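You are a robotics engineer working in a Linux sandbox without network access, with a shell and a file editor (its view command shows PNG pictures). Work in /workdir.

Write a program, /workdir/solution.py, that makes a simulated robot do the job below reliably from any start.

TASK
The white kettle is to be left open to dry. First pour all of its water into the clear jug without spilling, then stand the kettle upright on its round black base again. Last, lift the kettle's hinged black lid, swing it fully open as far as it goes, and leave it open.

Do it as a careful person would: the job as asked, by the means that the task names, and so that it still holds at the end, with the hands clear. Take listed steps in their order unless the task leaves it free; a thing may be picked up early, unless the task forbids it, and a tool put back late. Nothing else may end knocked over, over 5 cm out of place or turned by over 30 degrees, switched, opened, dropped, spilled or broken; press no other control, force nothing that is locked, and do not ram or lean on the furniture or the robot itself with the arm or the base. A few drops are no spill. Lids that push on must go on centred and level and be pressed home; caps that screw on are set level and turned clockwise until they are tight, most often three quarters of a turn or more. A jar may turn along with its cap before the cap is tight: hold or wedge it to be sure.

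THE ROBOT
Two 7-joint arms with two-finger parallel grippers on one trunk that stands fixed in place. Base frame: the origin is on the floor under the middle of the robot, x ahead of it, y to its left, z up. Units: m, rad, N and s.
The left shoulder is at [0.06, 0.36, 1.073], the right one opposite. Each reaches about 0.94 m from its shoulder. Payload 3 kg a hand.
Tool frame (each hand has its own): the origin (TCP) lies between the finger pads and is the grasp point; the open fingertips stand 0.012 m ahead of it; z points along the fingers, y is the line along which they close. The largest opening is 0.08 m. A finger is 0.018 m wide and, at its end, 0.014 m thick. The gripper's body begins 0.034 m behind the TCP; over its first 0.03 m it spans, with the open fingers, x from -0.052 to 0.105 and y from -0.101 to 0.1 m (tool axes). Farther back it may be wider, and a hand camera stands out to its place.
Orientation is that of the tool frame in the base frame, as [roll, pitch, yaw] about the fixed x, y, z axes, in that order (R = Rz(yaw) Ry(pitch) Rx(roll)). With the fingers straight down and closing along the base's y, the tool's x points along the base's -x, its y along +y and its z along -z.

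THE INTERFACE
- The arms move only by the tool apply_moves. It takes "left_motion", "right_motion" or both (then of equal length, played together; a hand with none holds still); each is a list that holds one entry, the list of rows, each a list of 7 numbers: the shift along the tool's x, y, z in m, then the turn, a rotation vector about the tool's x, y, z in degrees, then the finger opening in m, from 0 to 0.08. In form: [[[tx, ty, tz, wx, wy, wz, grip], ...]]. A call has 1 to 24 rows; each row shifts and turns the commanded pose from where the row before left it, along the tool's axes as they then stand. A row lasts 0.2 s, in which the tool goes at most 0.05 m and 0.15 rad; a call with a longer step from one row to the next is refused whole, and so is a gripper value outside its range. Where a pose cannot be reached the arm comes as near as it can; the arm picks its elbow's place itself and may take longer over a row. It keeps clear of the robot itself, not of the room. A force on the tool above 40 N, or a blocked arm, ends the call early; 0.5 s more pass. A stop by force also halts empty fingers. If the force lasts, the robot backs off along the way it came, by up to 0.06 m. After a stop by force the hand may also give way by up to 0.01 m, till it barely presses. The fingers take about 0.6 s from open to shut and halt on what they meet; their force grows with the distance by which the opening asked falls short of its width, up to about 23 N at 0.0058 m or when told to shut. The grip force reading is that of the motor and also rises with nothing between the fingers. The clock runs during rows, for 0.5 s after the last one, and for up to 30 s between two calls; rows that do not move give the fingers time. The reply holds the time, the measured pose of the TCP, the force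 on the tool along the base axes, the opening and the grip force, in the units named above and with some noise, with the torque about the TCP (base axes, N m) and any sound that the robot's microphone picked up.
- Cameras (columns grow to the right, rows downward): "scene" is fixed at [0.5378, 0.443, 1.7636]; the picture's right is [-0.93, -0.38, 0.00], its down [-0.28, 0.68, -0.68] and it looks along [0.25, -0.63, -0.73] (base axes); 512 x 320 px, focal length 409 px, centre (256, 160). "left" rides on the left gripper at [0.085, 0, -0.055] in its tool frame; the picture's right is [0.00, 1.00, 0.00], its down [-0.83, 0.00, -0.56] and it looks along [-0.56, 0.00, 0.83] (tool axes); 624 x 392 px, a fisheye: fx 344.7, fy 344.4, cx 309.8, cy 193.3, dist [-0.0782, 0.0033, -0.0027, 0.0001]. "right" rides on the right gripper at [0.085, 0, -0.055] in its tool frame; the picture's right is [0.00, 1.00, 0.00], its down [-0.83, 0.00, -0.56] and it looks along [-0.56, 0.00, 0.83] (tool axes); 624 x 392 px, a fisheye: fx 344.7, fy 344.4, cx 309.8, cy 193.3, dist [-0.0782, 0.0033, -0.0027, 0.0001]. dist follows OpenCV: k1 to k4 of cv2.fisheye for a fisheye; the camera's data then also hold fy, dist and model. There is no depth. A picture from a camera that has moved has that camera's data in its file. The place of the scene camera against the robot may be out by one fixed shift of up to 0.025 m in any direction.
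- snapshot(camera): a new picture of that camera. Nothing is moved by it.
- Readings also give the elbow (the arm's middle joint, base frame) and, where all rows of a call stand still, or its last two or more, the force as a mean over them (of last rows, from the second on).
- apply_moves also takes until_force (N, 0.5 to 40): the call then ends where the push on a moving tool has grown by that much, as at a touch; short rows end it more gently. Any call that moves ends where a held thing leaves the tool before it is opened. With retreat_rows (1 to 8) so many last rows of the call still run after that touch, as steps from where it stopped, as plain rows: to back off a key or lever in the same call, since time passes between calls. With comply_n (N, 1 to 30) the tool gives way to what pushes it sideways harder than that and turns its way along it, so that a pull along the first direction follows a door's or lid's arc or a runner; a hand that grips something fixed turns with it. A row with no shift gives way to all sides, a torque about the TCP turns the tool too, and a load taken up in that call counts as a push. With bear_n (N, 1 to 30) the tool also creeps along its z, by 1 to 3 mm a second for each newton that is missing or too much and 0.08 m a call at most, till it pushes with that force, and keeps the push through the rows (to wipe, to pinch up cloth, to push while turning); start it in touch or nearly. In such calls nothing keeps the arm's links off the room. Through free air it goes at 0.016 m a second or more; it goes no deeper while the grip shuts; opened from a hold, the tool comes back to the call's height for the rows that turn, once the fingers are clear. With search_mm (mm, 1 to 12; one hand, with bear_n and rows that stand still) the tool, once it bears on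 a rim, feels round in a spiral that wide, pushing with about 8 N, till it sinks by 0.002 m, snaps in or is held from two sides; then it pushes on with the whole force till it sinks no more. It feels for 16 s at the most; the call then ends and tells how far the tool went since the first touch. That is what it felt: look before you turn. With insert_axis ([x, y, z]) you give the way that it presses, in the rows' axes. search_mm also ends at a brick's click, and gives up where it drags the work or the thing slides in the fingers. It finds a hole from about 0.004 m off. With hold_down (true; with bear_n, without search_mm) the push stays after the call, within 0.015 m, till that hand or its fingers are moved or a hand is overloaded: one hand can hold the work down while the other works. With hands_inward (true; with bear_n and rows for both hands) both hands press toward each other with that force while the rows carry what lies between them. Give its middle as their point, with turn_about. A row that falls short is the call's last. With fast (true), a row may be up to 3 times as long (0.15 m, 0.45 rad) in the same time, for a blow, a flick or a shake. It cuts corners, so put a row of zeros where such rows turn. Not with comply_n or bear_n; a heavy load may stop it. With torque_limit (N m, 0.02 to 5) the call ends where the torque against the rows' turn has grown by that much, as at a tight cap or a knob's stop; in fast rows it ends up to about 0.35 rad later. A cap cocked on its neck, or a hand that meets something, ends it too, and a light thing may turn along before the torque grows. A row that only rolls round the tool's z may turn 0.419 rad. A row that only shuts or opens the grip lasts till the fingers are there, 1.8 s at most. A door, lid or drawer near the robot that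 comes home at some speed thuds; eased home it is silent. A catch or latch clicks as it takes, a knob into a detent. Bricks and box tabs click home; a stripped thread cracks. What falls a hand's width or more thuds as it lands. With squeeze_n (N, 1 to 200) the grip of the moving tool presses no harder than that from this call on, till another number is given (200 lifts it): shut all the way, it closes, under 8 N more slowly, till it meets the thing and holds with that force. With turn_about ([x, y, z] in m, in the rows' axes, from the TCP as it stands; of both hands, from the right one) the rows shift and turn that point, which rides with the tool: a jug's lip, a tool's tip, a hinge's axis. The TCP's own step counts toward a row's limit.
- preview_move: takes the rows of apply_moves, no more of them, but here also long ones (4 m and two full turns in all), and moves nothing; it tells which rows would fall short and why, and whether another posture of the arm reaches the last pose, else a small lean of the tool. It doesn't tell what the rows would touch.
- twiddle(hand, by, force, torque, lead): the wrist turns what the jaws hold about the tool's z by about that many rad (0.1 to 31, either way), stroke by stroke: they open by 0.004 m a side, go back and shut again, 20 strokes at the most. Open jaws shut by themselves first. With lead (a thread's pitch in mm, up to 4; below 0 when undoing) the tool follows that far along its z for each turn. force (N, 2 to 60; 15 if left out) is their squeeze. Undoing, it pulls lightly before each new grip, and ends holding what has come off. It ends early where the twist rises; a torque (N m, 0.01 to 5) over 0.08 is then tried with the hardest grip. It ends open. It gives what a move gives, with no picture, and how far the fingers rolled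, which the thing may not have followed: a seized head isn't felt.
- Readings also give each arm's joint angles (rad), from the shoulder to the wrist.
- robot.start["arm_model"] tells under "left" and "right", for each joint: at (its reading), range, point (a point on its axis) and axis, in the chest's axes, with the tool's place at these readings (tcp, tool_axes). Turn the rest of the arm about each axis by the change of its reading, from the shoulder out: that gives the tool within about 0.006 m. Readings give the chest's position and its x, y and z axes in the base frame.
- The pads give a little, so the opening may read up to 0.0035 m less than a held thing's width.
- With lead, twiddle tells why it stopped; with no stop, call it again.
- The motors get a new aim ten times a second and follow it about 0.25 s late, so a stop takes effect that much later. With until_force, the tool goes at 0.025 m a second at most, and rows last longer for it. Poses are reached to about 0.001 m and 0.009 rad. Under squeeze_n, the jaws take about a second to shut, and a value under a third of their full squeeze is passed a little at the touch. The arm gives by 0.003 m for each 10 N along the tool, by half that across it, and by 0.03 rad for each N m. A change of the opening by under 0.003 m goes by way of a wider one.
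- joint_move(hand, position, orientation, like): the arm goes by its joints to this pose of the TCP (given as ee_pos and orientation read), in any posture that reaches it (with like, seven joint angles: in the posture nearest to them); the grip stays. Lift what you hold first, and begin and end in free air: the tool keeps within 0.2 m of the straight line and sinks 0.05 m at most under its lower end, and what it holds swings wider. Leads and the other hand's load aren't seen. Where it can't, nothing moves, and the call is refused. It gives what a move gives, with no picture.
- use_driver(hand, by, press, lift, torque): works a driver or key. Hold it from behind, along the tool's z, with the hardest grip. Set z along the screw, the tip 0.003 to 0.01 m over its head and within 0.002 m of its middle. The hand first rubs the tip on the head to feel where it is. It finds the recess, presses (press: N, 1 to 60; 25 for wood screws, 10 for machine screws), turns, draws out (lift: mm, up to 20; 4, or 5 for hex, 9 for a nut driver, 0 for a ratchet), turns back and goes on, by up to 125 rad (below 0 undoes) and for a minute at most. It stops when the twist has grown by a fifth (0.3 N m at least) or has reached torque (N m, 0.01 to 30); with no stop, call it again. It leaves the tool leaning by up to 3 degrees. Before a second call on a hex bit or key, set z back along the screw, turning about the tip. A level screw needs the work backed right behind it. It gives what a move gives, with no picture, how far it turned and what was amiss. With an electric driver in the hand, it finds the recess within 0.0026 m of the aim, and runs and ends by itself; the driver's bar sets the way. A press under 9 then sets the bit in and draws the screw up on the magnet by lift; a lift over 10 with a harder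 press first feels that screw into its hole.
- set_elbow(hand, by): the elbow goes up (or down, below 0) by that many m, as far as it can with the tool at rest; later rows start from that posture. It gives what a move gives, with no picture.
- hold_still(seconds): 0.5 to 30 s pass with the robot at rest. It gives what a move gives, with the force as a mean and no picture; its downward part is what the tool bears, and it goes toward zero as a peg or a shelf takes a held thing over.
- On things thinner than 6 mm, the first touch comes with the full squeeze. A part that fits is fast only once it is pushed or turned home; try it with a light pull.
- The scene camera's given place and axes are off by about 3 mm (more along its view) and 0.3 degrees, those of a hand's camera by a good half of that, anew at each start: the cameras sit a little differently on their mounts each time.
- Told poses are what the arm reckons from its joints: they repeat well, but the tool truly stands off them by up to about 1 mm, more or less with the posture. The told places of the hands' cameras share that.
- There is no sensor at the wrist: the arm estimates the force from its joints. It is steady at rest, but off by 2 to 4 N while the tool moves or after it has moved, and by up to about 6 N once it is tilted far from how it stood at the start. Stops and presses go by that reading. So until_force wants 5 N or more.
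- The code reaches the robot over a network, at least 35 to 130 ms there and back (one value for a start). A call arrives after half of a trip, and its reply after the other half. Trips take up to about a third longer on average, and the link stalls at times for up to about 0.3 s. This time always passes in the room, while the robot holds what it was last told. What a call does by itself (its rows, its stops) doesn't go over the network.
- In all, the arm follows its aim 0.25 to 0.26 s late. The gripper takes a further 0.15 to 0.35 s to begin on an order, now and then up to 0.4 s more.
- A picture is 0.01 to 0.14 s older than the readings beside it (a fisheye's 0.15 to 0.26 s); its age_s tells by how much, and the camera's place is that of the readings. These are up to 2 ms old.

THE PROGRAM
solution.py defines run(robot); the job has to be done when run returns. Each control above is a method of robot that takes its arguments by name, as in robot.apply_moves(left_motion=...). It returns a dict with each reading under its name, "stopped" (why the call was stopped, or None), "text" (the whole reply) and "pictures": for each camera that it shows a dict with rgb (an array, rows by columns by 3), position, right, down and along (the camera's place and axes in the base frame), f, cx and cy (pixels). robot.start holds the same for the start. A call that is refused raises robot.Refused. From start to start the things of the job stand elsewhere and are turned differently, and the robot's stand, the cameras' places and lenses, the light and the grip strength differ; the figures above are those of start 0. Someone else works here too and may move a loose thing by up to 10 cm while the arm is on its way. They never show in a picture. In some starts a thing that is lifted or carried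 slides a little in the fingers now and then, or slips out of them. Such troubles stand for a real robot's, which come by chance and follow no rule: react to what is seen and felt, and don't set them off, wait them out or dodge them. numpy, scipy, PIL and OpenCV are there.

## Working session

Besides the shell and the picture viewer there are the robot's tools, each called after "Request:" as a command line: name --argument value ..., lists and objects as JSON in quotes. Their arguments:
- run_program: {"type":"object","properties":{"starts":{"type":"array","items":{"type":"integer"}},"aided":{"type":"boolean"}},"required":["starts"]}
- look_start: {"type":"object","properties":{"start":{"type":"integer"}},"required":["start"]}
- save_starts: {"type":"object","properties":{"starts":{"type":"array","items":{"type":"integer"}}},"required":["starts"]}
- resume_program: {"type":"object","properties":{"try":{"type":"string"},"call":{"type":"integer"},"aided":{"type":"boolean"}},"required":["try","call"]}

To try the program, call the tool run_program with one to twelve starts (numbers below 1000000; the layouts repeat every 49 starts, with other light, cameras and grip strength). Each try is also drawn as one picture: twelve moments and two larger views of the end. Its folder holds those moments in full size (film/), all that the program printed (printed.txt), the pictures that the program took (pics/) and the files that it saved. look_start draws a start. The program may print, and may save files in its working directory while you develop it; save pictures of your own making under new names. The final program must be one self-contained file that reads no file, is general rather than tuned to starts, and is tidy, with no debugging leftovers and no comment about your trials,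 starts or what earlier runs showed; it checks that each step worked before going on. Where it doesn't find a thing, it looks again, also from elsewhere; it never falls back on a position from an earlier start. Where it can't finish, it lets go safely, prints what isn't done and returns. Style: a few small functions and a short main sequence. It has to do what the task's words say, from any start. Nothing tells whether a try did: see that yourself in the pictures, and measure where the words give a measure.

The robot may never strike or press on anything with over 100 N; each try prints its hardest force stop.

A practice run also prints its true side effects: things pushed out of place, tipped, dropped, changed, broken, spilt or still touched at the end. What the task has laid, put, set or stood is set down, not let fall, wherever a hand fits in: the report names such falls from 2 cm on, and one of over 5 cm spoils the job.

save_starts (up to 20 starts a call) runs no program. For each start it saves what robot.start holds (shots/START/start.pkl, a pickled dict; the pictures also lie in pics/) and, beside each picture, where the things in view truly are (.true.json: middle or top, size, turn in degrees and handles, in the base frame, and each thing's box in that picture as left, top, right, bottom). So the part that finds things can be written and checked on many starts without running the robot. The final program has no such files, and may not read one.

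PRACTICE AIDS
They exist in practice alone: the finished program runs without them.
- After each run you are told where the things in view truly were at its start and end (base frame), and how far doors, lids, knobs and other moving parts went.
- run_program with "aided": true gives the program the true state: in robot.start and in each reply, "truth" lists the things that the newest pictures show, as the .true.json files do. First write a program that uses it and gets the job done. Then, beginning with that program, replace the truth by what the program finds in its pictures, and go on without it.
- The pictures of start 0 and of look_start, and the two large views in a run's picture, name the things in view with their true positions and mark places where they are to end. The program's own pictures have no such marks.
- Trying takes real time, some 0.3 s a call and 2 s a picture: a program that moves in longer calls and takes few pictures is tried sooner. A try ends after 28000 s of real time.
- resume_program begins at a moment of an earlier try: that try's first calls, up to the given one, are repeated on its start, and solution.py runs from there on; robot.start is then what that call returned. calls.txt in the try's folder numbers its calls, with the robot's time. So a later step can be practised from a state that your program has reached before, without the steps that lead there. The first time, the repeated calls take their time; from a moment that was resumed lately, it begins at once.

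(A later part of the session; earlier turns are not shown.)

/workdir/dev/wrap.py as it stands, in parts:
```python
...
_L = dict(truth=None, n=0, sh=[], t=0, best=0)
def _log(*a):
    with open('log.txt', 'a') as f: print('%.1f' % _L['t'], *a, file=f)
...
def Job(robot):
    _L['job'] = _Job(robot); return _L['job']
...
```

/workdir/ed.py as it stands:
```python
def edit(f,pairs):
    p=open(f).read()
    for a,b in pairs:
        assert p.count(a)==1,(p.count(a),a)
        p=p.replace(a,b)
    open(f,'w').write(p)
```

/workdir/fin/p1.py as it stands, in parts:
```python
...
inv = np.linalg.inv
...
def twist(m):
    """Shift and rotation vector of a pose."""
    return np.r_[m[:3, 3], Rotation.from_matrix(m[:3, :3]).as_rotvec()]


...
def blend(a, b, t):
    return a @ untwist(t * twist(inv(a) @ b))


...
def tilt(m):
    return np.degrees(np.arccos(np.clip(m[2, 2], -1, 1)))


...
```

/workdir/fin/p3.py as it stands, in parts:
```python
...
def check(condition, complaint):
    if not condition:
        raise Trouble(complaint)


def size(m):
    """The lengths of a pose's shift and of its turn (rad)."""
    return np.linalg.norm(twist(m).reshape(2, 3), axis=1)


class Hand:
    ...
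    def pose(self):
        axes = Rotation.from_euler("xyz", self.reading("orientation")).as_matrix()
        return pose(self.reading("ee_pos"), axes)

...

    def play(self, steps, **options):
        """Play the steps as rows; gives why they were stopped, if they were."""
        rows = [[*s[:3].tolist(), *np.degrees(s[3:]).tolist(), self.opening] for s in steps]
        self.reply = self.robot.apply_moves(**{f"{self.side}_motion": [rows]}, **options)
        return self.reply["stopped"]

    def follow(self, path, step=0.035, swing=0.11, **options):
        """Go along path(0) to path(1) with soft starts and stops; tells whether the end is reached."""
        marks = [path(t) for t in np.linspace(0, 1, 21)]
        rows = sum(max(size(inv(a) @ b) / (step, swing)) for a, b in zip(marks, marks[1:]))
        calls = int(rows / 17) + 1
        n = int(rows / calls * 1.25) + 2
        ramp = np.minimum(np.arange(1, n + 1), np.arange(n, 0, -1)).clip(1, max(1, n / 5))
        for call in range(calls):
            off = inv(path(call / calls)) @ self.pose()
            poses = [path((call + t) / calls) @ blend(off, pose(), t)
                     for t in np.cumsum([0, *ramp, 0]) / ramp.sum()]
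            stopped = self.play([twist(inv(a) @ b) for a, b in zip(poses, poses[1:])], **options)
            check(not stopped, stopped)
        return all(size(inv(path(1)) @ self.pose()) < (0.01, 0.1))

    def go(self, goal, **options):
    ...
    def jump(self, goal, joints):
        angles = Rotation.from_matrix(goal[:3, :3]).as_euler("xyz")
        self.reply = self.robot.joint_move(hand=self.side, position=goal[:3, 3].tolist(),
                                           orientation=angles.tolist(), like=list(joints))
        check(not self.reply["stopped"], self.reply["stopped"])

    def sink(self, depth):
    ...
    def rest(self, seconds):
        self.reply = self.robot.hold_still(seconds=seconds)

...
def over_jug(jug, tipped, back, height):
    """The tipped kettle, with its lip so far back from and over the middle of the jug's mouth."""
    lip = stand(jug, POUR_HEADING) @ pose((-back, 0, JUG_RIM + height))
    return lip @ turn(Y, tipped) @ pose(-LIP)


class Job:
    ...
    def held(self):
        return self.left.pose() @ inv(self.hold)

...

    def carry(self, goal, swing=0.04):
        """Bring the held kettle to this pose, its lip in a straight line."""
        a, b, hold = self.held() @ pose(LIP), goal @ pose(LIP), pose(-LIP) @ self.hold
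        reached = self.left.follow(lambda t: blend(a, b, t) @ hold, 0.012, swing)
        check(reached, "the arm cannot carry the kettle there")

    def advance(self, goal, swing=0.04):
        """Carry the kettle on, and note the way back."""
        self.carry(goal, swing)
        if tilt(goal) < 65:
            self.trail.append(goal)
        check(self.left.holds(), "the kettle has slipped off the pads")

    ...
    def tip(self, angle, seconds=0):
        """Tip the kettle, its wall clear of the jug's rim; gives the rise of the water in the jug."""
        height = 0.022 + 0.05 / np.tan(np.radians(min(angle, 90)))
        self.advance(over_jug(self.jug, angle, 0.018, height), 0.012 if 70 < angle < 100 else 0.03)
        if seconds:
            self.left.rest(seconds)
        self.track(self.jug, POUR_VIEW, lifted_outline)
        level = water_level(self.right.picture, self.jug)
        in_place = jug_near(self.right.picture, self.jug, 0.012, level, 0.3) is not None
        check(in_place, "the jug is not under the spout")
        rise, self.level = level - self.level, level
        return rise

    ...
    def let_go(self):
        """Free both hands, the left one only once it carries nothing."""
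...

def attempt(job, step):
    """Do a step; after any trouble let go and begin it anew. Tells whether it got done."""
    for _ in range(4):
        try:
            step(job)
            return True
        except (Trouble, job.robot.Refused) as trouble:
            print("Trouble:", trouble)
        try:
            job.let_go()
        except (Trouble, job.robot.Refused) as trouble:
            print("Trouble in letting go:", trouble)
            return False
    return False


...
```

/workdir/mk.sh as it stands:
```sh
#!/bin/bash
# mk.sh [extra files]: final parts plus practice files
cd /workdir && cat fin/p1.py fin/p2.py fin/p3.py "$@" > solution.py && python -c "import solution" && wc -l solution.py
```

```bash
cd /workdir && sed -n 26,62p runs/042_start237/log.txt | cut -c1-230; sed -n 30,62p runs/042_start244/log.txt | grep -E "water_level|held" | cut -c1-200
```

```text
67.3   #25 apply_moves left [0.8147, -0.0835, 1.275] F [1.2, 1.8, -8.2] w 0.024 24.7 q [0.3, 0.7, 0.3, 1.0, -1.7, 0.5, -2.3]  rows 18 real 14.4
70.5   #26 apply_moves right [0.6027, -0.2243, 1.1531] F [2.3, -0.9, 2.1] w 0.08 0.1 q [0.0, -0.3, 0.2, 2.3, 1.0, 0.6, -1.3]  rows 13 real 11.4
70.5 #27 jug_near [0.8548 0.0765 0.7982] share 0.76
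70.5 #28 held_kettle K [ 0.793  -0.1552  1.0729] head 75.2 tilt 44.4 hold [-0.3, 1.2, -2.3, 0.6, 2.5, -0.3] share 0.75
75.3   #29 apply_moves left [0.8286, -0.0303, 1.1941] F [1.2, 2.1, -8.4] w 0.024 24.3 q [0.3, 0.6, 0.3, 1.2, -2.0, 0.4, -1.7]  rows 14 real 12.9
75.3 #30 held_kettle K [ 0.7984 -0.1476  1.0159] head 75.9 tilt 58.3 hold [-0.2, 0.6, -2.2, 0.8, 1.0, 0.3] share 0.87
75.3 #30 water_level 0.017 share 0.00
75.3 #30 jug_near [0.8543 0.076  0.7982] share 0.59
78.9   #31 apply_moves left [0.8322, -0.006, 1.1966] F [0.9, 1.8, -8.7] w 0.0243 24.6 q [0.2, 0.6, 0.3, 1.2, -2.0, 0.3, -1.5]  rows 11 real 40.5
78.9 #32 held_kettle K [ 0.7964 -0.155   1.046 ] head 76.2 tilt 69.5 hold [-0.7, 0.2, -1.8, 0.7, 0.3, 0.3] share 0.73
78.9 #32 water_level 0.017 share 0.00
78.9 #32 jug_near [0.8553 0.075  0.7982] share 0.63
83.7   #33 apply_moves left [0.8379, 0.0119, 1.1973] F [0.4, 1.4, -8.4] w 0.0246 24.9 q [0.2, 0.6, 0.3, 1.2, -2.1, 0.3, -1.3]  rows 16 real 122.2
83.7 #34 held_kettle K [ 0.7974 -0.151   1.0634] head 75.9 tilt 75.5 hold [-0.7, 0.9, -1.6, 0.8, -1.1, 0.3] share 0.73
83.7 #34 water_level 0.017 share 0.00
83.7 #34 jug_near [0.8543 0.074  0.7982] share 0.63
89.3   #35 apply_moves left [0.8419, 0.0301, 1.1955] F [0.2, 2.7, -8.4] w 0.0262 25.2 q [0.1, 0.6, 0.3, 1.2, -2.1, 0.2, -1.2]  rows 18 real 58.3
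89.3 #36 held_kettle K [ 0.7991 -0.1414  1.0743] head 75.8 tilt 79.3 hold [-1.7, -0.0, -1.8, 1.1, -6.1, 0.5] share 0.73
89.3 #36 water_level 0.017 share 0.00
89.3 #36 jug_near [0.8533 0.077  0.7982] share 0.62
95.3   #37 apply_moves left [0.8465, 0.0507, 1.1922] F [0.5, 2.1, -6.4] w 0.0272 25.0 q [0.0, 0.6, 0.4, 1.2, -2.2, 0.2, -0.9]  rows 24 real 337.8
95.3 #38 held_kettle K [ 0.7992 -0.1373  1.1014] head 75.8 tilt 88.8 hold [-1.2, 0.5, -1.4, 1.3, -8.2, 0.4] share 0.81
95.3 #38 water_level 0.029 share 0.00
95.3 #38 jug_near [0.8543 0.076  0.7982] share 0.67
100.4   #39 apply_moves left [0.8508, 0.069, 1.1923] F [0.4, 1.4, -5.6] w 0.0272 24.6 q [-0.0, 0.7, 0.5, 1.2, -2.4, 0.1, -0.7]  rows 19 real 475.7
100.4 #40 held_kettle K [ 0.8002 -0.1298  1.1318] head 75.7 tilt 97.7 hold [-0.6, 0.5, -0.8, 1.3, -8.5, 0.8] share 0.77
100.4 #40 water_level 0.043 share 0.00
100.4 #40 jug_near [0.8543 0.076  0.7982] share 0.69
104.5   #41 apply_moves left [0.8622, 0.1071, 1.1852] F [0.3, 1.4, -5.4] w 0.0275 24.9 q [-0.2, 0.7, 0.7, 1.2, -2.6, 0.1, -0.4]  rows 13 real 169.2
104.5 #42 held_kettle K [ 0.8098 -0.0999  1.1764] head 75.8 tilt 111.6 hold [-1.2, 0.9, -0.9, 1.5, -8.9, 1.6] share 0.89
104.5 #42 water_level 0.044 share 0.00
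104.5 #42 jug_near [0.8543 0.076  0.7982] share 0.63
106.4   #43 apply_moves left [0.8614, 0.1057, 1.1864] F [0.7, 1.6, -4.8] w 0.0275 25.3 q [-0.2, 0.7, 0.7, 1.2, -2.6, 0.1, -0.3]  rows 3 real 8.4
109.0   #44 hold_still left [0.8615, 0.1058, 1.1863] F [0.9, 1.5, -4.3] w 0.0275 24.5 q [-0.2, 0.7, 0.7, 1.2, -2.6, 0.1, -0.3]  rows 0 real 16.3
109.0 #45 held_kettle K [ 0.8083 -0.1011  1.1776] head 75.6 tilt 111.8 hold [-0.5, 1.1, -0.6, 1.5, -9.0, 1.9] share 0.90
109.0 #45 water_level 0.044 share 0.00
109.0 #45 jug_near [0.8543 0.076  0.7982] share 0.65
73.6 #30 held_kettle K [ 0.8258 -0.0726  1.0182] head 75.9 tilt 58.8 hold [-2.4, 0.7, -1.2, 0.5, 0.7, 0.1] share 0.87
73.6 #30 water_level 0.018 share 0.00
77.2 #32 held_kettle K [ 0.8251 -0.0791  1.0486] head 76.3 tilt 69.7 hold [-3.4, 0.5, -0.9, 0.3, -0.2, 0.4] share 0.73
77.2 #32 water_level 0.017 share 0.00
81.8 #34 held_kettle K [ 0.8258 -0.077   1.0687] head 76.1 tilt 77.0 hold [-2.6, 0.6, -0.6, 0.5, -0.0, 0.3] share 0.73
81.8 #34 water_level 0.017 share 0.00
85.9 #36 held_kettle K [ 0.8269 -0.0726  1.0886] head 75.7 tilt 83.6 hold [-2.8, 0.5, -0.6, 0.6, -0.4, 0.1] share 0.72
85.9 #36 water_level 0.022 share 0.00
90.2 #38 held_kettle K [ 0.829  -0.0651  1.1087] head 76.2 tilt 90.8 hold [-2.7, 0.0, -0.6, 0.5, -0.6, -0.2] share 0.73
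90.2 #38 water_level 0.034 share 0.00
94.6 #40 held_kettle K [ 0.8302 -0.0548  1.1365] head 76.0 tilt 98.5 hold [-2.2, 0.7, -0.4, 0.4, -0.4, 0.0] share 0.77
94.6 #40 water_level 0.044 share 0.00
98.3 #42 held_kettle K [ 0.8387 -0.0246  1.1767] head 76.0 tilt 111.3 hold [-2.5, 0.6, -0.8, 0.5, -0.7, 0.1] share 0.81
98.3 #42 water_level 0.045 share 0.00
102.6 #45 held_kettle K [ 0.8392 -0.0239  1.179 ] head 76.0 tilt 111.9 hold [-2.8, 0.5, -0.9, 0.5, -0.8, 0.0] share 0.79
102.6 #45 water_level 0.045 share 0.00
```

```bash
cd /workdir && for s in 237 244 243 248; do echo $s $(sed -n 32,48p runs/041_start$s/calls.txt | tr '\n' ';'); done; python - <<'E'
from ed import edit
edit('fin/p3.py', [
('''    def play(self, steps, **options):
        """Play the steps as rows; gives why they were stopped, if they were."""
        rows = [[*s[:3].tolist(), *np.degrees(s[3:]).tolist(), self.opening] for s in steps]
        self.reply = self.robot.apply_moves(**{f"{self.side}_motion": [rows]}, **options)
        return self.reply["stopped"]

    def follow(self, path, step=0.035, swing=0.11, **options):
        """Go along path(0) to path(1) with soft starts and stops; tells whether the end is reached."""
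        marks = [path(t) for t in np.linspace(0, 1, 21)]
        rows = sum(max(size(inv(a) @ b) / (step, swing)) for a, b in zip(marks, marks[1:]))
        calls = int(rows / 17) + 1
        n = int(rows / calls * 1.25) + 2
        ramp = np.minimum(np.arange(1, n + 1), np.arange(n, 0, -1)).clip(1, max(1, n / 5))
        for call in range(calls):
            off = inv(path(call / calls)) @ self.pose()
            poses = [path((call + t) / calls) @ blend(off, pose(), t)
                     for t in np.cumsum([0, *ramp, 0]) / ramp.sum()]
            stopped = self.play([twist(inv(a) @ b) for a, b in zip(poses, poses[1:])], **options)
            check(not stopped, stopped)
        return all(size(inv(path(1)) @ self.pose()) < (0.01, 0.1))
''', '''    def order(self, control, **arguments):
        """Call a control of the robot; gives why it was stopped, if it was."""
        try:
            self.reply = control(**arguments)
        except self.robot.Refused:
            self.rest(0.5)  # the arm may have moved all the same, so read it anew
            raise
        return self.reply["stopped"]

    def play(self, steps, **options):
        rows = [[*s[:3].tolist(), *np.degrees(s[3:]).tolist(), self.opening] for s in steps]
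        return self.order(self.robot.apply_moves, **{f"{self.side}_motion": [rows]}, **options)

    def glide(self, path, start, end, n, **options):
        """Go from where the hand is to path(end) in n rows, with a soft start and stop."""
        ramp = np.minimum(np.arange(1, n + 1), np.arange(n, 0, -1)).clip(1, max(1, n / 5))
        off = inv(path(start)) @ self.pose()
        poses = [path(start + t * (end - start)) @ blend(off, pose(), t)
                 for t in np.cumsum([0, *ramp, 0]) / ramp.sum()]
        stopped = self.play([twist(inv(a) @ b) for a, b in zip(poses, poses[1:])], **options)
        check(not stopped, stopped)

    def follow(self, path, step=0.035, swing=0.11, burst=17, **options):
        """Go along path(0) to path(1), so many steps to a call; tells whether the end is reached."""
        marks = [path(t) for t in np.linspace(0, 1, 21)]
        steps = sum(max(size(inv(a) @ b) / (step, swing)) for a, b in zip(marks, marks[1:]))
        calls = int(steps / burst) + 1
        for call in range(calls):
            leg = path, call / calls, (call + 1) / calls, int(steps / calls * 1.25) + 2
            try:
                self.glide(*leg, **options)
            except self.robot.Refused:
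                self.glide(*leg, **options)
        return all(size(inv(path(1)) @ self.pose()) < (0.01, 0.1))
'''),
('''        self.reply = self.robot.joint_move(hand=self.side, position=goal[:3, 3].tolist(),
                                           orientation=angles.tolist(), like=list(joints))
        check(not self.reply["stopped"], self.reply["stopped"])
''', '''        stopped = self.order(self.robot.joint_move, hand=self.side, position=goal[:3, 3].tolist(),
                             orientation=angles.tolist(), like=list(joints))
        check(not stopped, stopped)
'''),
('''    def carry(self, goal, swing=0.04):''', '''    def carry(self, goal, swing=0.04, **pace):'''),
('''hold, 0.012, swing)''', '''hold, 0.012, swing, **pace)'''),
('''    def advance(self, goal, swing=0.04):''', '''    def advance(self, goal, **pace):'''),
('''        self.carry(goal, swing)
''', '''        self.carry(goal, **pace)
'''),
('''        self.advance(over_jug(self.jug, angle, 0.018, height), 0.012 if 70 < angle < 100 else 0.03)
''', '''        self.advance(over_jug(self.jug, angle, 0.018, height), swing=0.03, burst=3 if angle > 70 else 17)
'''),
('''def attempt(job, step):
    """Do a step; after any trouble let go and begin it anew. Tells whether it got done."""
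    for _ in range(4):
        try:
            step(job)
            return True
        except (Trouble, job.robot.Refused) as trouble:
            print("Trouble:", trouble)
        try:
            job.let_go()
        except (Trouble, job.robot.Refused) as trouble:
            print("Trouble in letting go:", trouble)
            return False
    return False
''', '''def succeeds(step, job):
    try:
        step(job)
        return True
    except (Trouble, job.robot.Refused) as trouble:
        print("Trouble:", trouble)
        return False


def attempt(step, job):
    """Do a step; after any trouble let go and begin it anew. Tells whether it got done."""
    for _ in range(4):
        if succeeds(step, job):
            return True
        if not any(succeeds(Job.let_go, job) for _ in range(3)):
            return False
    return False
'''),
('''attempt(job, step):
            print''', '''attempt(step, job):
            print'''),
])
E
cat > dev/broke.py <<'E'

# practice: pretend that some calls are broken off (after running in full, in part, or not at all)
_run2 = run
class _Breaker:
    def __init__(s, r): s.r = r; s.start = r.start; s.Refused = r.Refused; s.k = 0; s.done = set()
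    def __getattr__(s, name):
        def f(**kw):
            job = _L.get('job')
            if name == 'apply_moves' and 'left_motion' in kw and job and job.hold is not None:
                t = tilt(job.held())
                for key, (lo, part) in enumerate([(30, 0.5), (80, 0), (86, 1), (93, 0.5)]):
                    if t > lo and key not in s.done:
                        s.done.add(key); rows = kw['left_motion'][0]; m = int(len(rows) * part)
                        if m: s.r.apply_moves(left_motion=[rows[:m]])
                        _log('PRETEND break', key, t); raise s.Refused('pretended break')
            return getattr(s.r, name)(**kw)
        return f
def run(robot):
    _run2(_Breaker(robot))
E
./mk.sh dev/wrap.py dev/broke.py; awk 'length>105' fin/p*.py
```

```text
237 32 77.6 s snapshot;33 82.3 s apply_moves;34 82.4 s snapshot;35 87.9 s apply_moves;36 88.0 s snapshot;37 97.0 s apply_moves;38 97.1 s snapshot;39 99.7 s apply_moves;
244 32 74.7 s snapshot;33 79.1 s apply_moves;34 79.1 s snapshot;35 83.5 s apply_moves;36 83.6 s snapshot;37 90.5 s apply_moves;38 90.6 s snapshot;39 93.6 s apply_moves;
243 32 73.3 s snapshot;33 73.6 s snapshot;34 75.9 s apply_moves;35 76.0 s snapshot;36 79.3 s apply_moves;37 79.3 s snapshot;38 82.1 s apply_moves;39 85.5 s apply_moves;40 89.0 s apply_moves;41 93.5 s apply_moves;42 93.5 s snapshot;43 93.6 s snapshot;44 96.9 s apply_moves;45 97.0 s snapshot;46 99.2 s apply_moves;47 99.2 s snapshot;48 102.0 s apply_moves;
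248 32 77.9 s snapshot;33 83.5 s apply_moves;34 83.6 s snapshot;35 87.6 s apply_moves;36 91.0 s apply_moves;37 91.1 s snapshot;38 95.1 s apply_moves;39 98.6 s apply_moves;40 98.7 s snapshot;41 103.8 s apply_moves;42 103.9 s snapshot;43 108.0 s apply_moves;44 108.1 s snapshot;45 109.9 s apply_moves;46 112.5 s hold_still;47 112.6 s snapshot;48 116.7 s apply_moves;
854 solution.py
```

Request:
run_program --starts '[237,244,239,240]' --aided true

```text
start 237: the program ran to its end; ended at 201 s after 93 calls; force stops 0; side effects: none; picture: runs/043_start237/film.png
truly, at the start (base frame, m): kettle middle [0.78, -0.233, 0.914], turned -90.0 degrees; water jug middle [0.871, 0.097, 0.905], turned 49.0 degrees; kettle base top [0.78, -0.202, 0.817], turned 180.0 degrees; kettle lid middle [0.781, -0.205, 1.015], turned to -0.0 degrees (shut 0.0, open 82.0)
truly, at the end (base frame, m): kettle middle [0.763, -0.229, 0.914], turned -122.0 degrees; water jug middle [0.871, 0.097, 0.905], turned 49.0 degrees; kettle base top [0.78, -0.202, 0.817], turned 180.0 degrees; kettle lid middle [0.751, -0.248, 1.072], turned to 82.0 degrees (shut 0.0, open 82.0); kettle switch middle [0.668, -0.198, 0.838], turned to 0.0 degrees (shut 0.0, open 14.0); kettle base middle [0.78, -0.202, 0.811], turned -90.0 degrees; mug middle [0.65, -0.02, 0.847], turned -80.0 degrees
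truly, parts that move: kettle lid turns from 0 (shut) to 82 (open) degrees: -0 at the start, -0 to 82 on the way, 82 at the end; kettle switch turns from 0 (shut) to 14 (open) degrees: 0 at the start, 0 to 0 on the way, 0 at the end
The water is in the jug, and the kettle stands open on its base.

start 244: the program ran to its end; ended at 190 s after 92 calls; force stops 0; side effects: none; picture: runs/043_start244/film.png
truly, at the start (base frame, m): kettle middle [0.78, -0.184, 0.914], turned -90.0 degrees; water jug middle [0.857, 0.152, 0.905], turned -180.0 degrees; kettle lid middle [0.78, -0.156, 1.015], turned to -0.0 degrees (shut 0.0, open 82.0)
truly, at the end (base frame, m): kettle middle [0.764, -0.178, 0.914], turned -123.0 degrees; water jug middle [0.857, 0.152, 0.905], turned -180.0 degrees; kettle lid middle [0.753, -0.197, 1.072], turned to 82.0 degrees (shut 0.0, open 82.0); kettle switch middle [0.67, -0.146, 0.838], turned to 0.0 degrees (shut 0.0, open 14.0); kettle base middle [0.78, -0.152, 0.811], turned -90.0 degrees; mug middle [0.65, 0.03, 0.847], turned -80.0 degrees
truly, parts that move: kettle lid turns from 0 (shut) to 82 (open) degrees: -0 at the start, -0 to 82 on the way, 82 at the end; kettle switch turns from 0 (shut) to 14 (open) degrees: 0 at the start, 0 to 0 on the way, 0 at the end
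The water is in the jug, and the kettle stands open on its base.

start 239: the program ran to its end; ended at 203 s after 92 calls; force stops 0; side effects: none; picture: runs/043_start239/film.png
truly, at the start (base frame, m): kettle middle [0.73, -0.183, 0.914], turned -90.0 degrees; water jug middle [0.81, 0.164, 0.905], turned 1.0 degrees; kettle base top [0.73, -0.152, 0.817], turned 180.0 degrees; kettle lid middle [0.731, -0.155, 1.015], turned to -0.0 degrees (shut 0.0, open 82.0)
truly, at the end (base frame, m): kettle middle [0.713, -0.177, 0.914], turned -123.0 degrees; water jug middle [0.81, 0.164, 0.905], turned 1.0 degrees; kettle base top [0.73, -0.152, 0.817], turned 180.0 degrees; kettle lid middle [0.702, -0.195, 1.072], turned to 82.0 degrees (shut 0.0, open 82.0); kettle switch middle [0.619, -0.145, 0.838], turned to 0.0 degrees (shut 0.0, open 14.0); kettle base middle [0.73, -0.152, 0.811], turned -90.0 degrees; mug middle [0.6, 0.03, 0.847], turned -80.0 degrees
truly, parts that move: kettle lid turns from 0 (shut) to 82 (open) degrees: -0 at the start, -0 to 82 on the way, 82 at the end; kettle switch turns from 0 (shut) to 14 (open) degrees: 0 at the start, 0 to 0 on the way, 0 at the end
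The water is in the jug, and the kettle stands open on its base.

start 240: the program ran to its end; ended at 206 s after 94 calls; force stops 0; side effects: none; picture: runs/043_start240/film.png
truly, at the start (base frame, m): kettle middle [0.78, -0.183, 0.914], turned -90.0 degrees; water jug middle [0.907, 0.152, 0.905], turned -74.0 degrees; kettle lid middle [0.781, -0.155, 1.015], turned to -0.0 degrees (shut 0.0, open 82.0)
truly, at the end (base frame, m): kettle middle [0.763, -0.177, 0.914], turned -122.0 degrees; water jug middle [0.907, 0.152, 0.905], turned -74.0 degrees; kettle lid middle [0.752, -0.196, 1.072], turned to 82.0 degrees (shut 0.0, open 82.0); kettle switch middle [0.669, -0.146, 0.838], turned to 0.0 degrees (shut 0.0, open 14.0); kettle base middle [0.78, -0.152, 0.811], turned -90.0 degrees; mug middle [0.65, 0.03, 0.847], turned -80.0 degrees
truly, parts that move: kettle lid turns from 0 (shut) to 82 (open) degrees: -0 at the start, -0 to 82 on the way, 82 at the end; kettle switch turns from 0 (shut) to 14 (open) degrees: 0 at the start, 0 to 0 on the way, 0 at the end
The water is in the jug, and the kettle stands open on its base.
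```

```bash
cd /workdir; for s in 237 244; do echo == $s; sed -n 28,85p runs/043_start$s/log.txt | grep -v jug_near | sed -E 's/ q \[.*\]//; s/K \[[^]]*\]//' | cut -c1-200; done | head -120
```

```text
== 237
71.8 #28 held_kettle  head 75.4 tilt 44.2 ERR [-1.5, 3.2, -4.0, 0.8, 0.7, -0.4] lip [-0.5, -2.6, -4.3] hold [-0.7, 1.3, -1.7, 0.9, 2.5, -0.7] share 0.75
71.8 PRETEND break 0 44.24193793254702
71.8 EXC <class '__main__.Refused'> Refused('pretended break') apply_moves real 9.6 {'left_motion': [[[-0.0030582809664226884, 0.0005316251412414985, 0.0006139758604841727, -0.06700909001035099, 0.000
76.3   #29 hold_still left [0.8211, -0.0556, 1.2313] F [1.6, 2.3, -8.5] w 0.024 24.5  rows 0 real 3.9
79.8   #30 apply_moves left [0.8268, -0.0293, 1.1945] F [1.4, 2.0, -7.8] w 0.024 25.3  rows 14 real 11.6
79.8 #31 held_kettle  head 76.2 tilt 58.6 ERR [-1.0, 1.0, -3.1, 0.2, 0.5, -0.2] lip [-0.6, -2.6, -2.8] hold [-1.2, 0.5, -1.7, 0.6, 1.2, -0.2] share 0.87
79.8 #31 water_level 0.018 share 0.00
83.5   #32 apply_moves left [0.8326, -0.0055, 1.1952] F [0.3, 1.6, -8.7] w 0.0243 24.6  rows 11 real 29.2
83.5 #33 held_kettle  head 76.2 tilt 69.0 ERR [1.5, 0.4, -1.7, 0.3, -0.3, -0.4] lip [0.9, -1.3, -0.8] hold [-1.5, 0.4, -1.2, 0.5, 0.2, -0.3] share 0.73
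83.5 #33 water_level 0.018 share 0.00
86.0   #34 apply_moves left [0.8349, 0.0034, 1.1964] F [-0.4, 2.0, -8.0] w 0.0243 25.6  rows 5 real 55.1
87.6   #35 apply_moves left [0.8367, 0.0119, 1.1971] F [0.4, 2.1, -7.7] w 0.0246 25.2  rows 5 real 46.7
87.6 #36 held_kettle  head 75.9 tilt 75.5 ERR [1.6, -0.2, -1.3, 0.1, -0.2, -0.7] lip [1.2, -1.1, -1.2] hold [-1.4, 0.3, -1.0, 0.6, -1.5, -0.2] share 0.74
87.6 #36 water_level 0.018 share 0.00
90.5   #37 apply_moves left [0.839, 0.021, 1.1962] F [0.0, 1.8, -7.8] w 0.0259 25.2  rows 6 real 52.3
92.3   #38 apply_moves left [0.8416, 0.0317, 1.195] F [0.7, 1.7, -7.8] w 0.0262 25.5  rows 6 real 45.0
92.3 #39 held_kettle  head 75.4 tilt 79.4 ERR [1.1, 0.0, -2.0, 0.1, 0.2, -0.3] lip [0.3, -2.0, -2.3] hold [-1.9, -0.2, -1.1, 1.0, -6.1, -0.2] share 0.75
92.3 #39 water_level 0.018 share 0.00
94.8   #40 apply_moves left [0.8431, 0.0374, 1.1948] F [0.4, 1.8, -7.3] w 0.0269 25.6  rows 5 real 56.1
94.8 PRETEND break 1 83.21382265945397
94.8 EXC <class '__main__.Refused'> Refused('pretended break') apply_moves real 0.0 {'left_motion': [[[-0.00011623155360740434, -0.0016428541253744322, -5.2269363579160455e-05, -0.10954510897497347, -
96.0   #41 hold_still left [0.8431, 0.0375, 1.1948] F [0.0, 1.5, -7.1] w 0.0269 25.2  rows 0 real 46.4
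97.6   #42 apply_moves left [0.8442, 0.044, 1.1936] F [0.8, 1.0, -8.4] w 0.0272 25.4  rows 5 real 62.4
97.6 PRETEND break 2 87.37142976424306
97.6 EXC <class '__main__.Refused'> Refused('pretended break') apply_moves real 98.2 {'left_motion': [[[-0.00014164613232292567, -0.0016024632690730053, 3.576665888305186e-05, -0.0733280152393786, 0.0
100.3   #43 hold_still left [0.8453, 0.0504, 1.1917] F [-0.2, 1.4, -7.6] w 0.0275 25.4  rows 0 real 55.5
101.9   #44 apply_moves left [0.8457, 0.05, 1.1919] F [0.2, 2.3, -7.6] w 0.0275 25.1  rows 5 real 66.7
101.9 #45 held_kettle  head 75.7 tilt 88.1 ERR [1.7, 1.4, -1.4, 0.2, 0.2, -0.0] lip [-1.0, -1.4, -2.5] hold [-2.1, 0.4, -1.1, 1.3, -8.8, 0.3] share 0.80
101.9 #45 water_level 0.032 share 0.00
104.6   #46 apply_moves left [0.8486, 0.059, 1.1923] F [0.4, 1.2, -6.1] w 0.0275 25.1  rows 6 real 112.0
104.6 PRETEND break 3 93.32775189665675
104.6 EXC <class '__main__.Refused'> Refused('pretended break') apply_moves real 21.2 {'left_motion': [[[0.000585088877564699, -0.0019838205949323368, -7.094033249566145e-05, -0.14326096176771316, 0.0
106.9   #47 hold_still left [0.8496, 0.0652, 1.1922] F [1.1, 2.6, -5.7] w 0.0275 24.8  rows 0 real 22.4
108.8   #48 apply_moves left [0.8518, 0.0692, 1.1917] F [0.7, 2.6, -4.9] w 0.0275 25.1  rows 6 real 86.2
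108.8 #49 held_kettle  head 75.1 tilt 97.3 ERR [1.7, 1.5, -1.1, 0.3, 0.3, -0.1] lip [-0.8, -1.7, -2.6] hold [-1.9, 0.7, -0.7, 1.7, -9.0, 0.7] share 0.74
108.8 #49 water_level 0.043 share 0.00
111.5   #50 apply_moves left [0.8543, 0.0818, 1.1902] F [1.8, 1.3, -5.6] w 0.0275 25.1  rows 6 real 86.7
113.4   #51 apply_moves left [0.8581, 0.0948, 1.188] F [1.5, 1.5, -5.6] w 0.0275 24.8  rows 6 real 19.7
115.2   #52 apply_moves left [0.861, 0.1063, 1.1849] F [-0.1, 1.7, -6.2] w 0.0275 25.3  rows 6 real 8.4
115.2 #53 held_kettle  head 76.0 tilt 111.7 ERR [3.1, 1.5, -0.7, 0.1, -0.1, 0.2] lip [-1.6, -1.2, -2.3] hold [-1.6, 0.6, -0.8, 1.8, -9.4, 1.1] share 0.89
115.2 #53 water_level 0.044 share 0.00
117.2   #54 apply_moves left [0.8603, 0.1069, 1.1849] F [-0.1, 1.5, -6.0] w 0.0275 24.8  rows 3 real 7.8
119.8   #55 hold_still left [0.8603, 0.1069, 1.1848] F [-0.3, 1.3, -5.9] w 0.0275 25.5  rows 0 real 10.0
119.8 #56 held_kettle  head 76.0 tilt 111.8 ERR [2.4, 1.6, -1.2, -0.0, 0.1, 0.4] lip [-2.7, -1.8, -2.2] hold [-1.9, 0.9, -0.8, 1.7, -9.5, 1.4] share 0.89
119.8 #56 water_level 0.044 share 0.00
123.8   #57 apply_moves right [0.7256, -0.4678, 1.0721] F [1.6, 2.3, 2.3] w 0.08 0.1  rows 13 real 16.2
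129.2   #59 apply_moves left [0.8262, -0.0306, 1.1924] F [0.2, 3.2, -5.4] w 0.0275 25.1  rows 23 real 22.6
132.2   #60 apply_moves left [0.8141, -0.0818, 1.2723] F [1.2, 1.5, -5.7] w 0.0262 25.0  rows 12 real 14.7
136.4   #61 apply_moves left [0.7348, -0.2051, 1.2592] F [1.4, 0.3, -4.4] w 0.024 25.0  rows 18 real 17.7
== 244
69.1 #28 held_kettle  head 75.7 tilt 44.9 ERR [-0.3, 1.7, -1.3, 0.3, 0.1, -0.4] lip [-0.3, -1.0, -1.0] hold [-1.8, 1.0, -1.6, 0.5, 1.4, -0.7] share 0.66
69.1 PRETEND break 0 44.871259581734044
69.1 EXC <class '__main__.Refused'> Refused('pretended break') apply_moves real 9.3 {'left_motion': [[[-0.003119724427353643, 0.0004700713540257695, 0.0006340017455430669, -0.073009385987096, 0.012886
73.3   #29 hold_still left [0.8497, 0.0205, 1.2319] F [1.2, -0.2, -11.1] w 0.0239 37.0  rows 0 real 4.0
76.6   #30 apply_moves left [0.8563, 0.0466, 1.1934] F [2.1, -1.3, -11.0] w 0.0239 37.0  rows 14 real 10.9
76.6 #31 held_kettle  head 76.2 tilt 59.4 ERR [-0.6, 1.5, -1.3, 0.2, 0.2, -0.2] lip [-0.9, -1.1, -0.8] hold [-2.1, 0.7, -1.3, 0.5, 1.0, -0.4] share 0.87
76.6 #31 water_level 0.018 share 0.00
80.0   #32 apply_moves left [0.8615, 0.0702, 1.1964] F [1.6, -0.2, -11.1] w 0.0239 36.9  rows 10 real 34.6
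80.0 #33 held_kettle  head 76.2 tilt 69.5 ERR [-0.3, -0.6, -0.0, -0.4, -0.2, -0.3] lip [-0.5, -0.0, 1.0] hold [-2.8, 0.2, -0.9, 0.3, 0.4, -0.2] share 0.73
80.0 #33 water_level 0.017 share 0.00
82.5   #34 apply_moves left [0.8638, 0.0789, 1.1968] F [0.8, -0.6, -9.7] w 0.0239 36.8  rows 5 real 67.4
84.0   #35 apply_moves left [0.865, 0.0879, 1.1963] F [1.9, 0.3, -9.6] w 0.0239 37.1  rows 5 real 42.9
84.0 #36 held_kettle  head 76.1 tilt 76.3 ERR [1.1, -0.3, 0.2, -0.1, -0.5, -0.4] lip [0.7, 0.5, 0.7] hold [-2.0, 0.3, -0.7, 0.4, -0.1, -0.2] share 0.74
84.0 #36 water_level 0.017 share 0.00
86.5   #37 apply_moves left [0.8681, 0.0976, 1.1962] F [0.3, -1.7, -10.2] w 0.0239 36.6  rows 5 real 57.4
86.5 PRETEND break 1 80.25131537227014
86.5 EXC <class '__main__.Refused'> Refused('pretended break') apply_moves real 0.0 {'left_motion': [[[-0.00029882643158885003, -0.002270740391890236, 0.00010972494041194825, -0.1238444688704241, 0.07
87.6   #38 hold_still left [0.8681, 0.0975, 1.196] F [0.0, -1.1, -10.8] w 0.0239 36.7  rows 0 real 33.1
89.1   #39 apply_moves left [0.8711, 0.1065, 1.1955] F [1.1, -0.2, -10.8] w 0.0239 37.2  rows 5 real 62.4
89.1 #40 held_kettle  head 75.6 tilt 83.7 ERR [0.4, 0.9, 0.0, 0.3, -0.4, -0.5] lip [1.0, 0.2, 1.0] hold [-2.4, 0.2, -0.7, 0.8, -0.3, -0.4] share 0.73
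89.1 #40 water_level 0.02 share 0.00
91.4   #41 apply_moves left [0.8725, 0.1159, 1.1946] F [1.0, -0.6, -9.7] w 0.0239 37.5  rows 5 real 112.3
91.4 PRETEND break 2 87.48803847038555
91.4 EXC <class '__main__.Refused'> Refused('pretended break') apply_moves real 97.4 {'left_motion': [[[-0.00034521514546503873, -0.002531052499846753, 0.0001200667438889802, -0.030796715446415785, -0
94.0   #42 hold_still left [0.8745, 0.1253, 1.192] F [1.8, -0.4, -7.8] w 0.0239 36.5  rows 0 real 54.0
95.6   #43 apply_moves left [0.8754, 0.1263, 1.1925] F [1.0, -0.6, -8.1] w 0.0239 37.8  rows 5 real 66.7
95.6 #44 held_kettle  head 76.1 tilt 91.3 ERR [0.5, 0.7, -0.1, -0.0, -0.2, -0.3] lip [-0.5, 0.2, 0.1] hold [-2.2, 0.4, -0.6, 0.4, -0.2, -0.3] share 0.74
95.6 #44 water_level 0.039 share 0.00
97.8   #45 apply_moves left [0.8777, 0.1346, 1.193] F [0.4, -0.3, -7.5] w 0.0239 36.6  rows 5 real 95.5
97.8 PRETEND break 3 94.30330326871882
97.8 EXC <class '__main__.Refused'> Refused('pretended break') apply_moves real 21.7 {'left_motion': [[[0.0004075223357844493, -0.002559630817920572, -8.850425388629013e-05, -0.2017936431950713, 0.042
99.9   #46 hold_still left [0.879, 0.1402, 1.1929] F [1.2, -0.8, -7.2] w 0.0239 36.8  rows 0 real 15.7
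101.5   #47 apply_moves left [0.8801, 0.1445, 1.1924] F [1.0, -1.5, -8.3] w 0.0239 37.2  rows 5 real 52.1
101.5 #48 held_kettle  head 75.9 tilt 98.3 ERR [-0.2, 0.6, -0.5, 0.0, 0.3, -0.5] lip [-0.1, -0.9, -0.6] hold [-2.0, 0.2, -0.5, 0.6, -0.2, -0.4] share 0.77
101.5 #48 water_level 0.043 share 0.00
104.0   #49 apply_moves left [0.8829, 0.1578, 1.192] F [0.6, -0.1, -7.0] w 0.0239 37.0  rows 6 real 75.9
105.8   #50 apply_moves left [0.8864, 0.17, 1.1885] F [1.0, 0.2, -8.1] w 0.0239 37.0  rows 6 real 30.3
107.6   #51 apply_moves left [0.8894, 0.182, 1.1856] F [1.5, -0.5, -7.4] w 0.0239 36.9  rows 6 real 15.7
107.6 #52 held_kettle  head 75.9 tilt 112.0 ERR [1.1, 1.8, 0.2, 0.3, -0.4, -0.1] lip [-0.5, 0.8, -0.1] hold [-2.6, 0.2, -0.7, 0.6, -0.4, -0.1] share 0.79
107.6 #52 water_level 0.045 share 0.00
109.4   #53 apply_moves left [0.8896, 0.1823, 1.1857] F [1.5, 0.1, -7.2] w 0.0239 36.8  rows 3 real 9.0
111.9   #54 hold_still left [0.8896, 0.1823, 1.1857] F [1.6, 0.2, -7.1] w 0.0239 36.9  rows 0 real 12.9
111.9 #55 held_kettle  head 75.8 tilt 112.0 ERR [0.7, 0.5, -0.4, 0.1, -0.2, -0.2] lip [0.0, -0.2, 0.0] hold [-2.4, -0.4, -0.9, 0.7, -0.6, -0.3] share 0.79
111.9 #55 water_level 0.045 share 0.00
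115.8   #56 apply_moves right [0.7265, -0.4097, 1.0708] F [-0.5, 0.9, 0.7] w 0.0802 0.1  rows 13 real 17.0
121.0   #58 apply_moves left [0.8553, 0.0466, 1.1924] F [1.2, -0.3, -7.4] w 0.0239 37.3  rows 23 real 22.7
124.2   #59 apply_moves left [0.8416, -0.0066, 1.2732] F [1.2, 0.7, -7.9] w 0.0239 36.6  rows 13 real 15.4
129.0   #60 apply_moves left [0.7353, -0.1518, 1.2604] F [2.0, 0.1, -7.0] w 0.0239 36.7  rows 21 real 20.4
133.1   #61 apply_moves left [0.7375, -0.223, 1.1247] F [0.6, -0.1, -8.0] w 0.0239 36.9  rows 18 real 19.3
```

```bash
cd /workdir && ./mk.sh && cp solution.py final_v4.py && md5sum solution.py
```

```text
778 solution.py
2deffd4c44320b46cde844b7695c8430  solution.py
```

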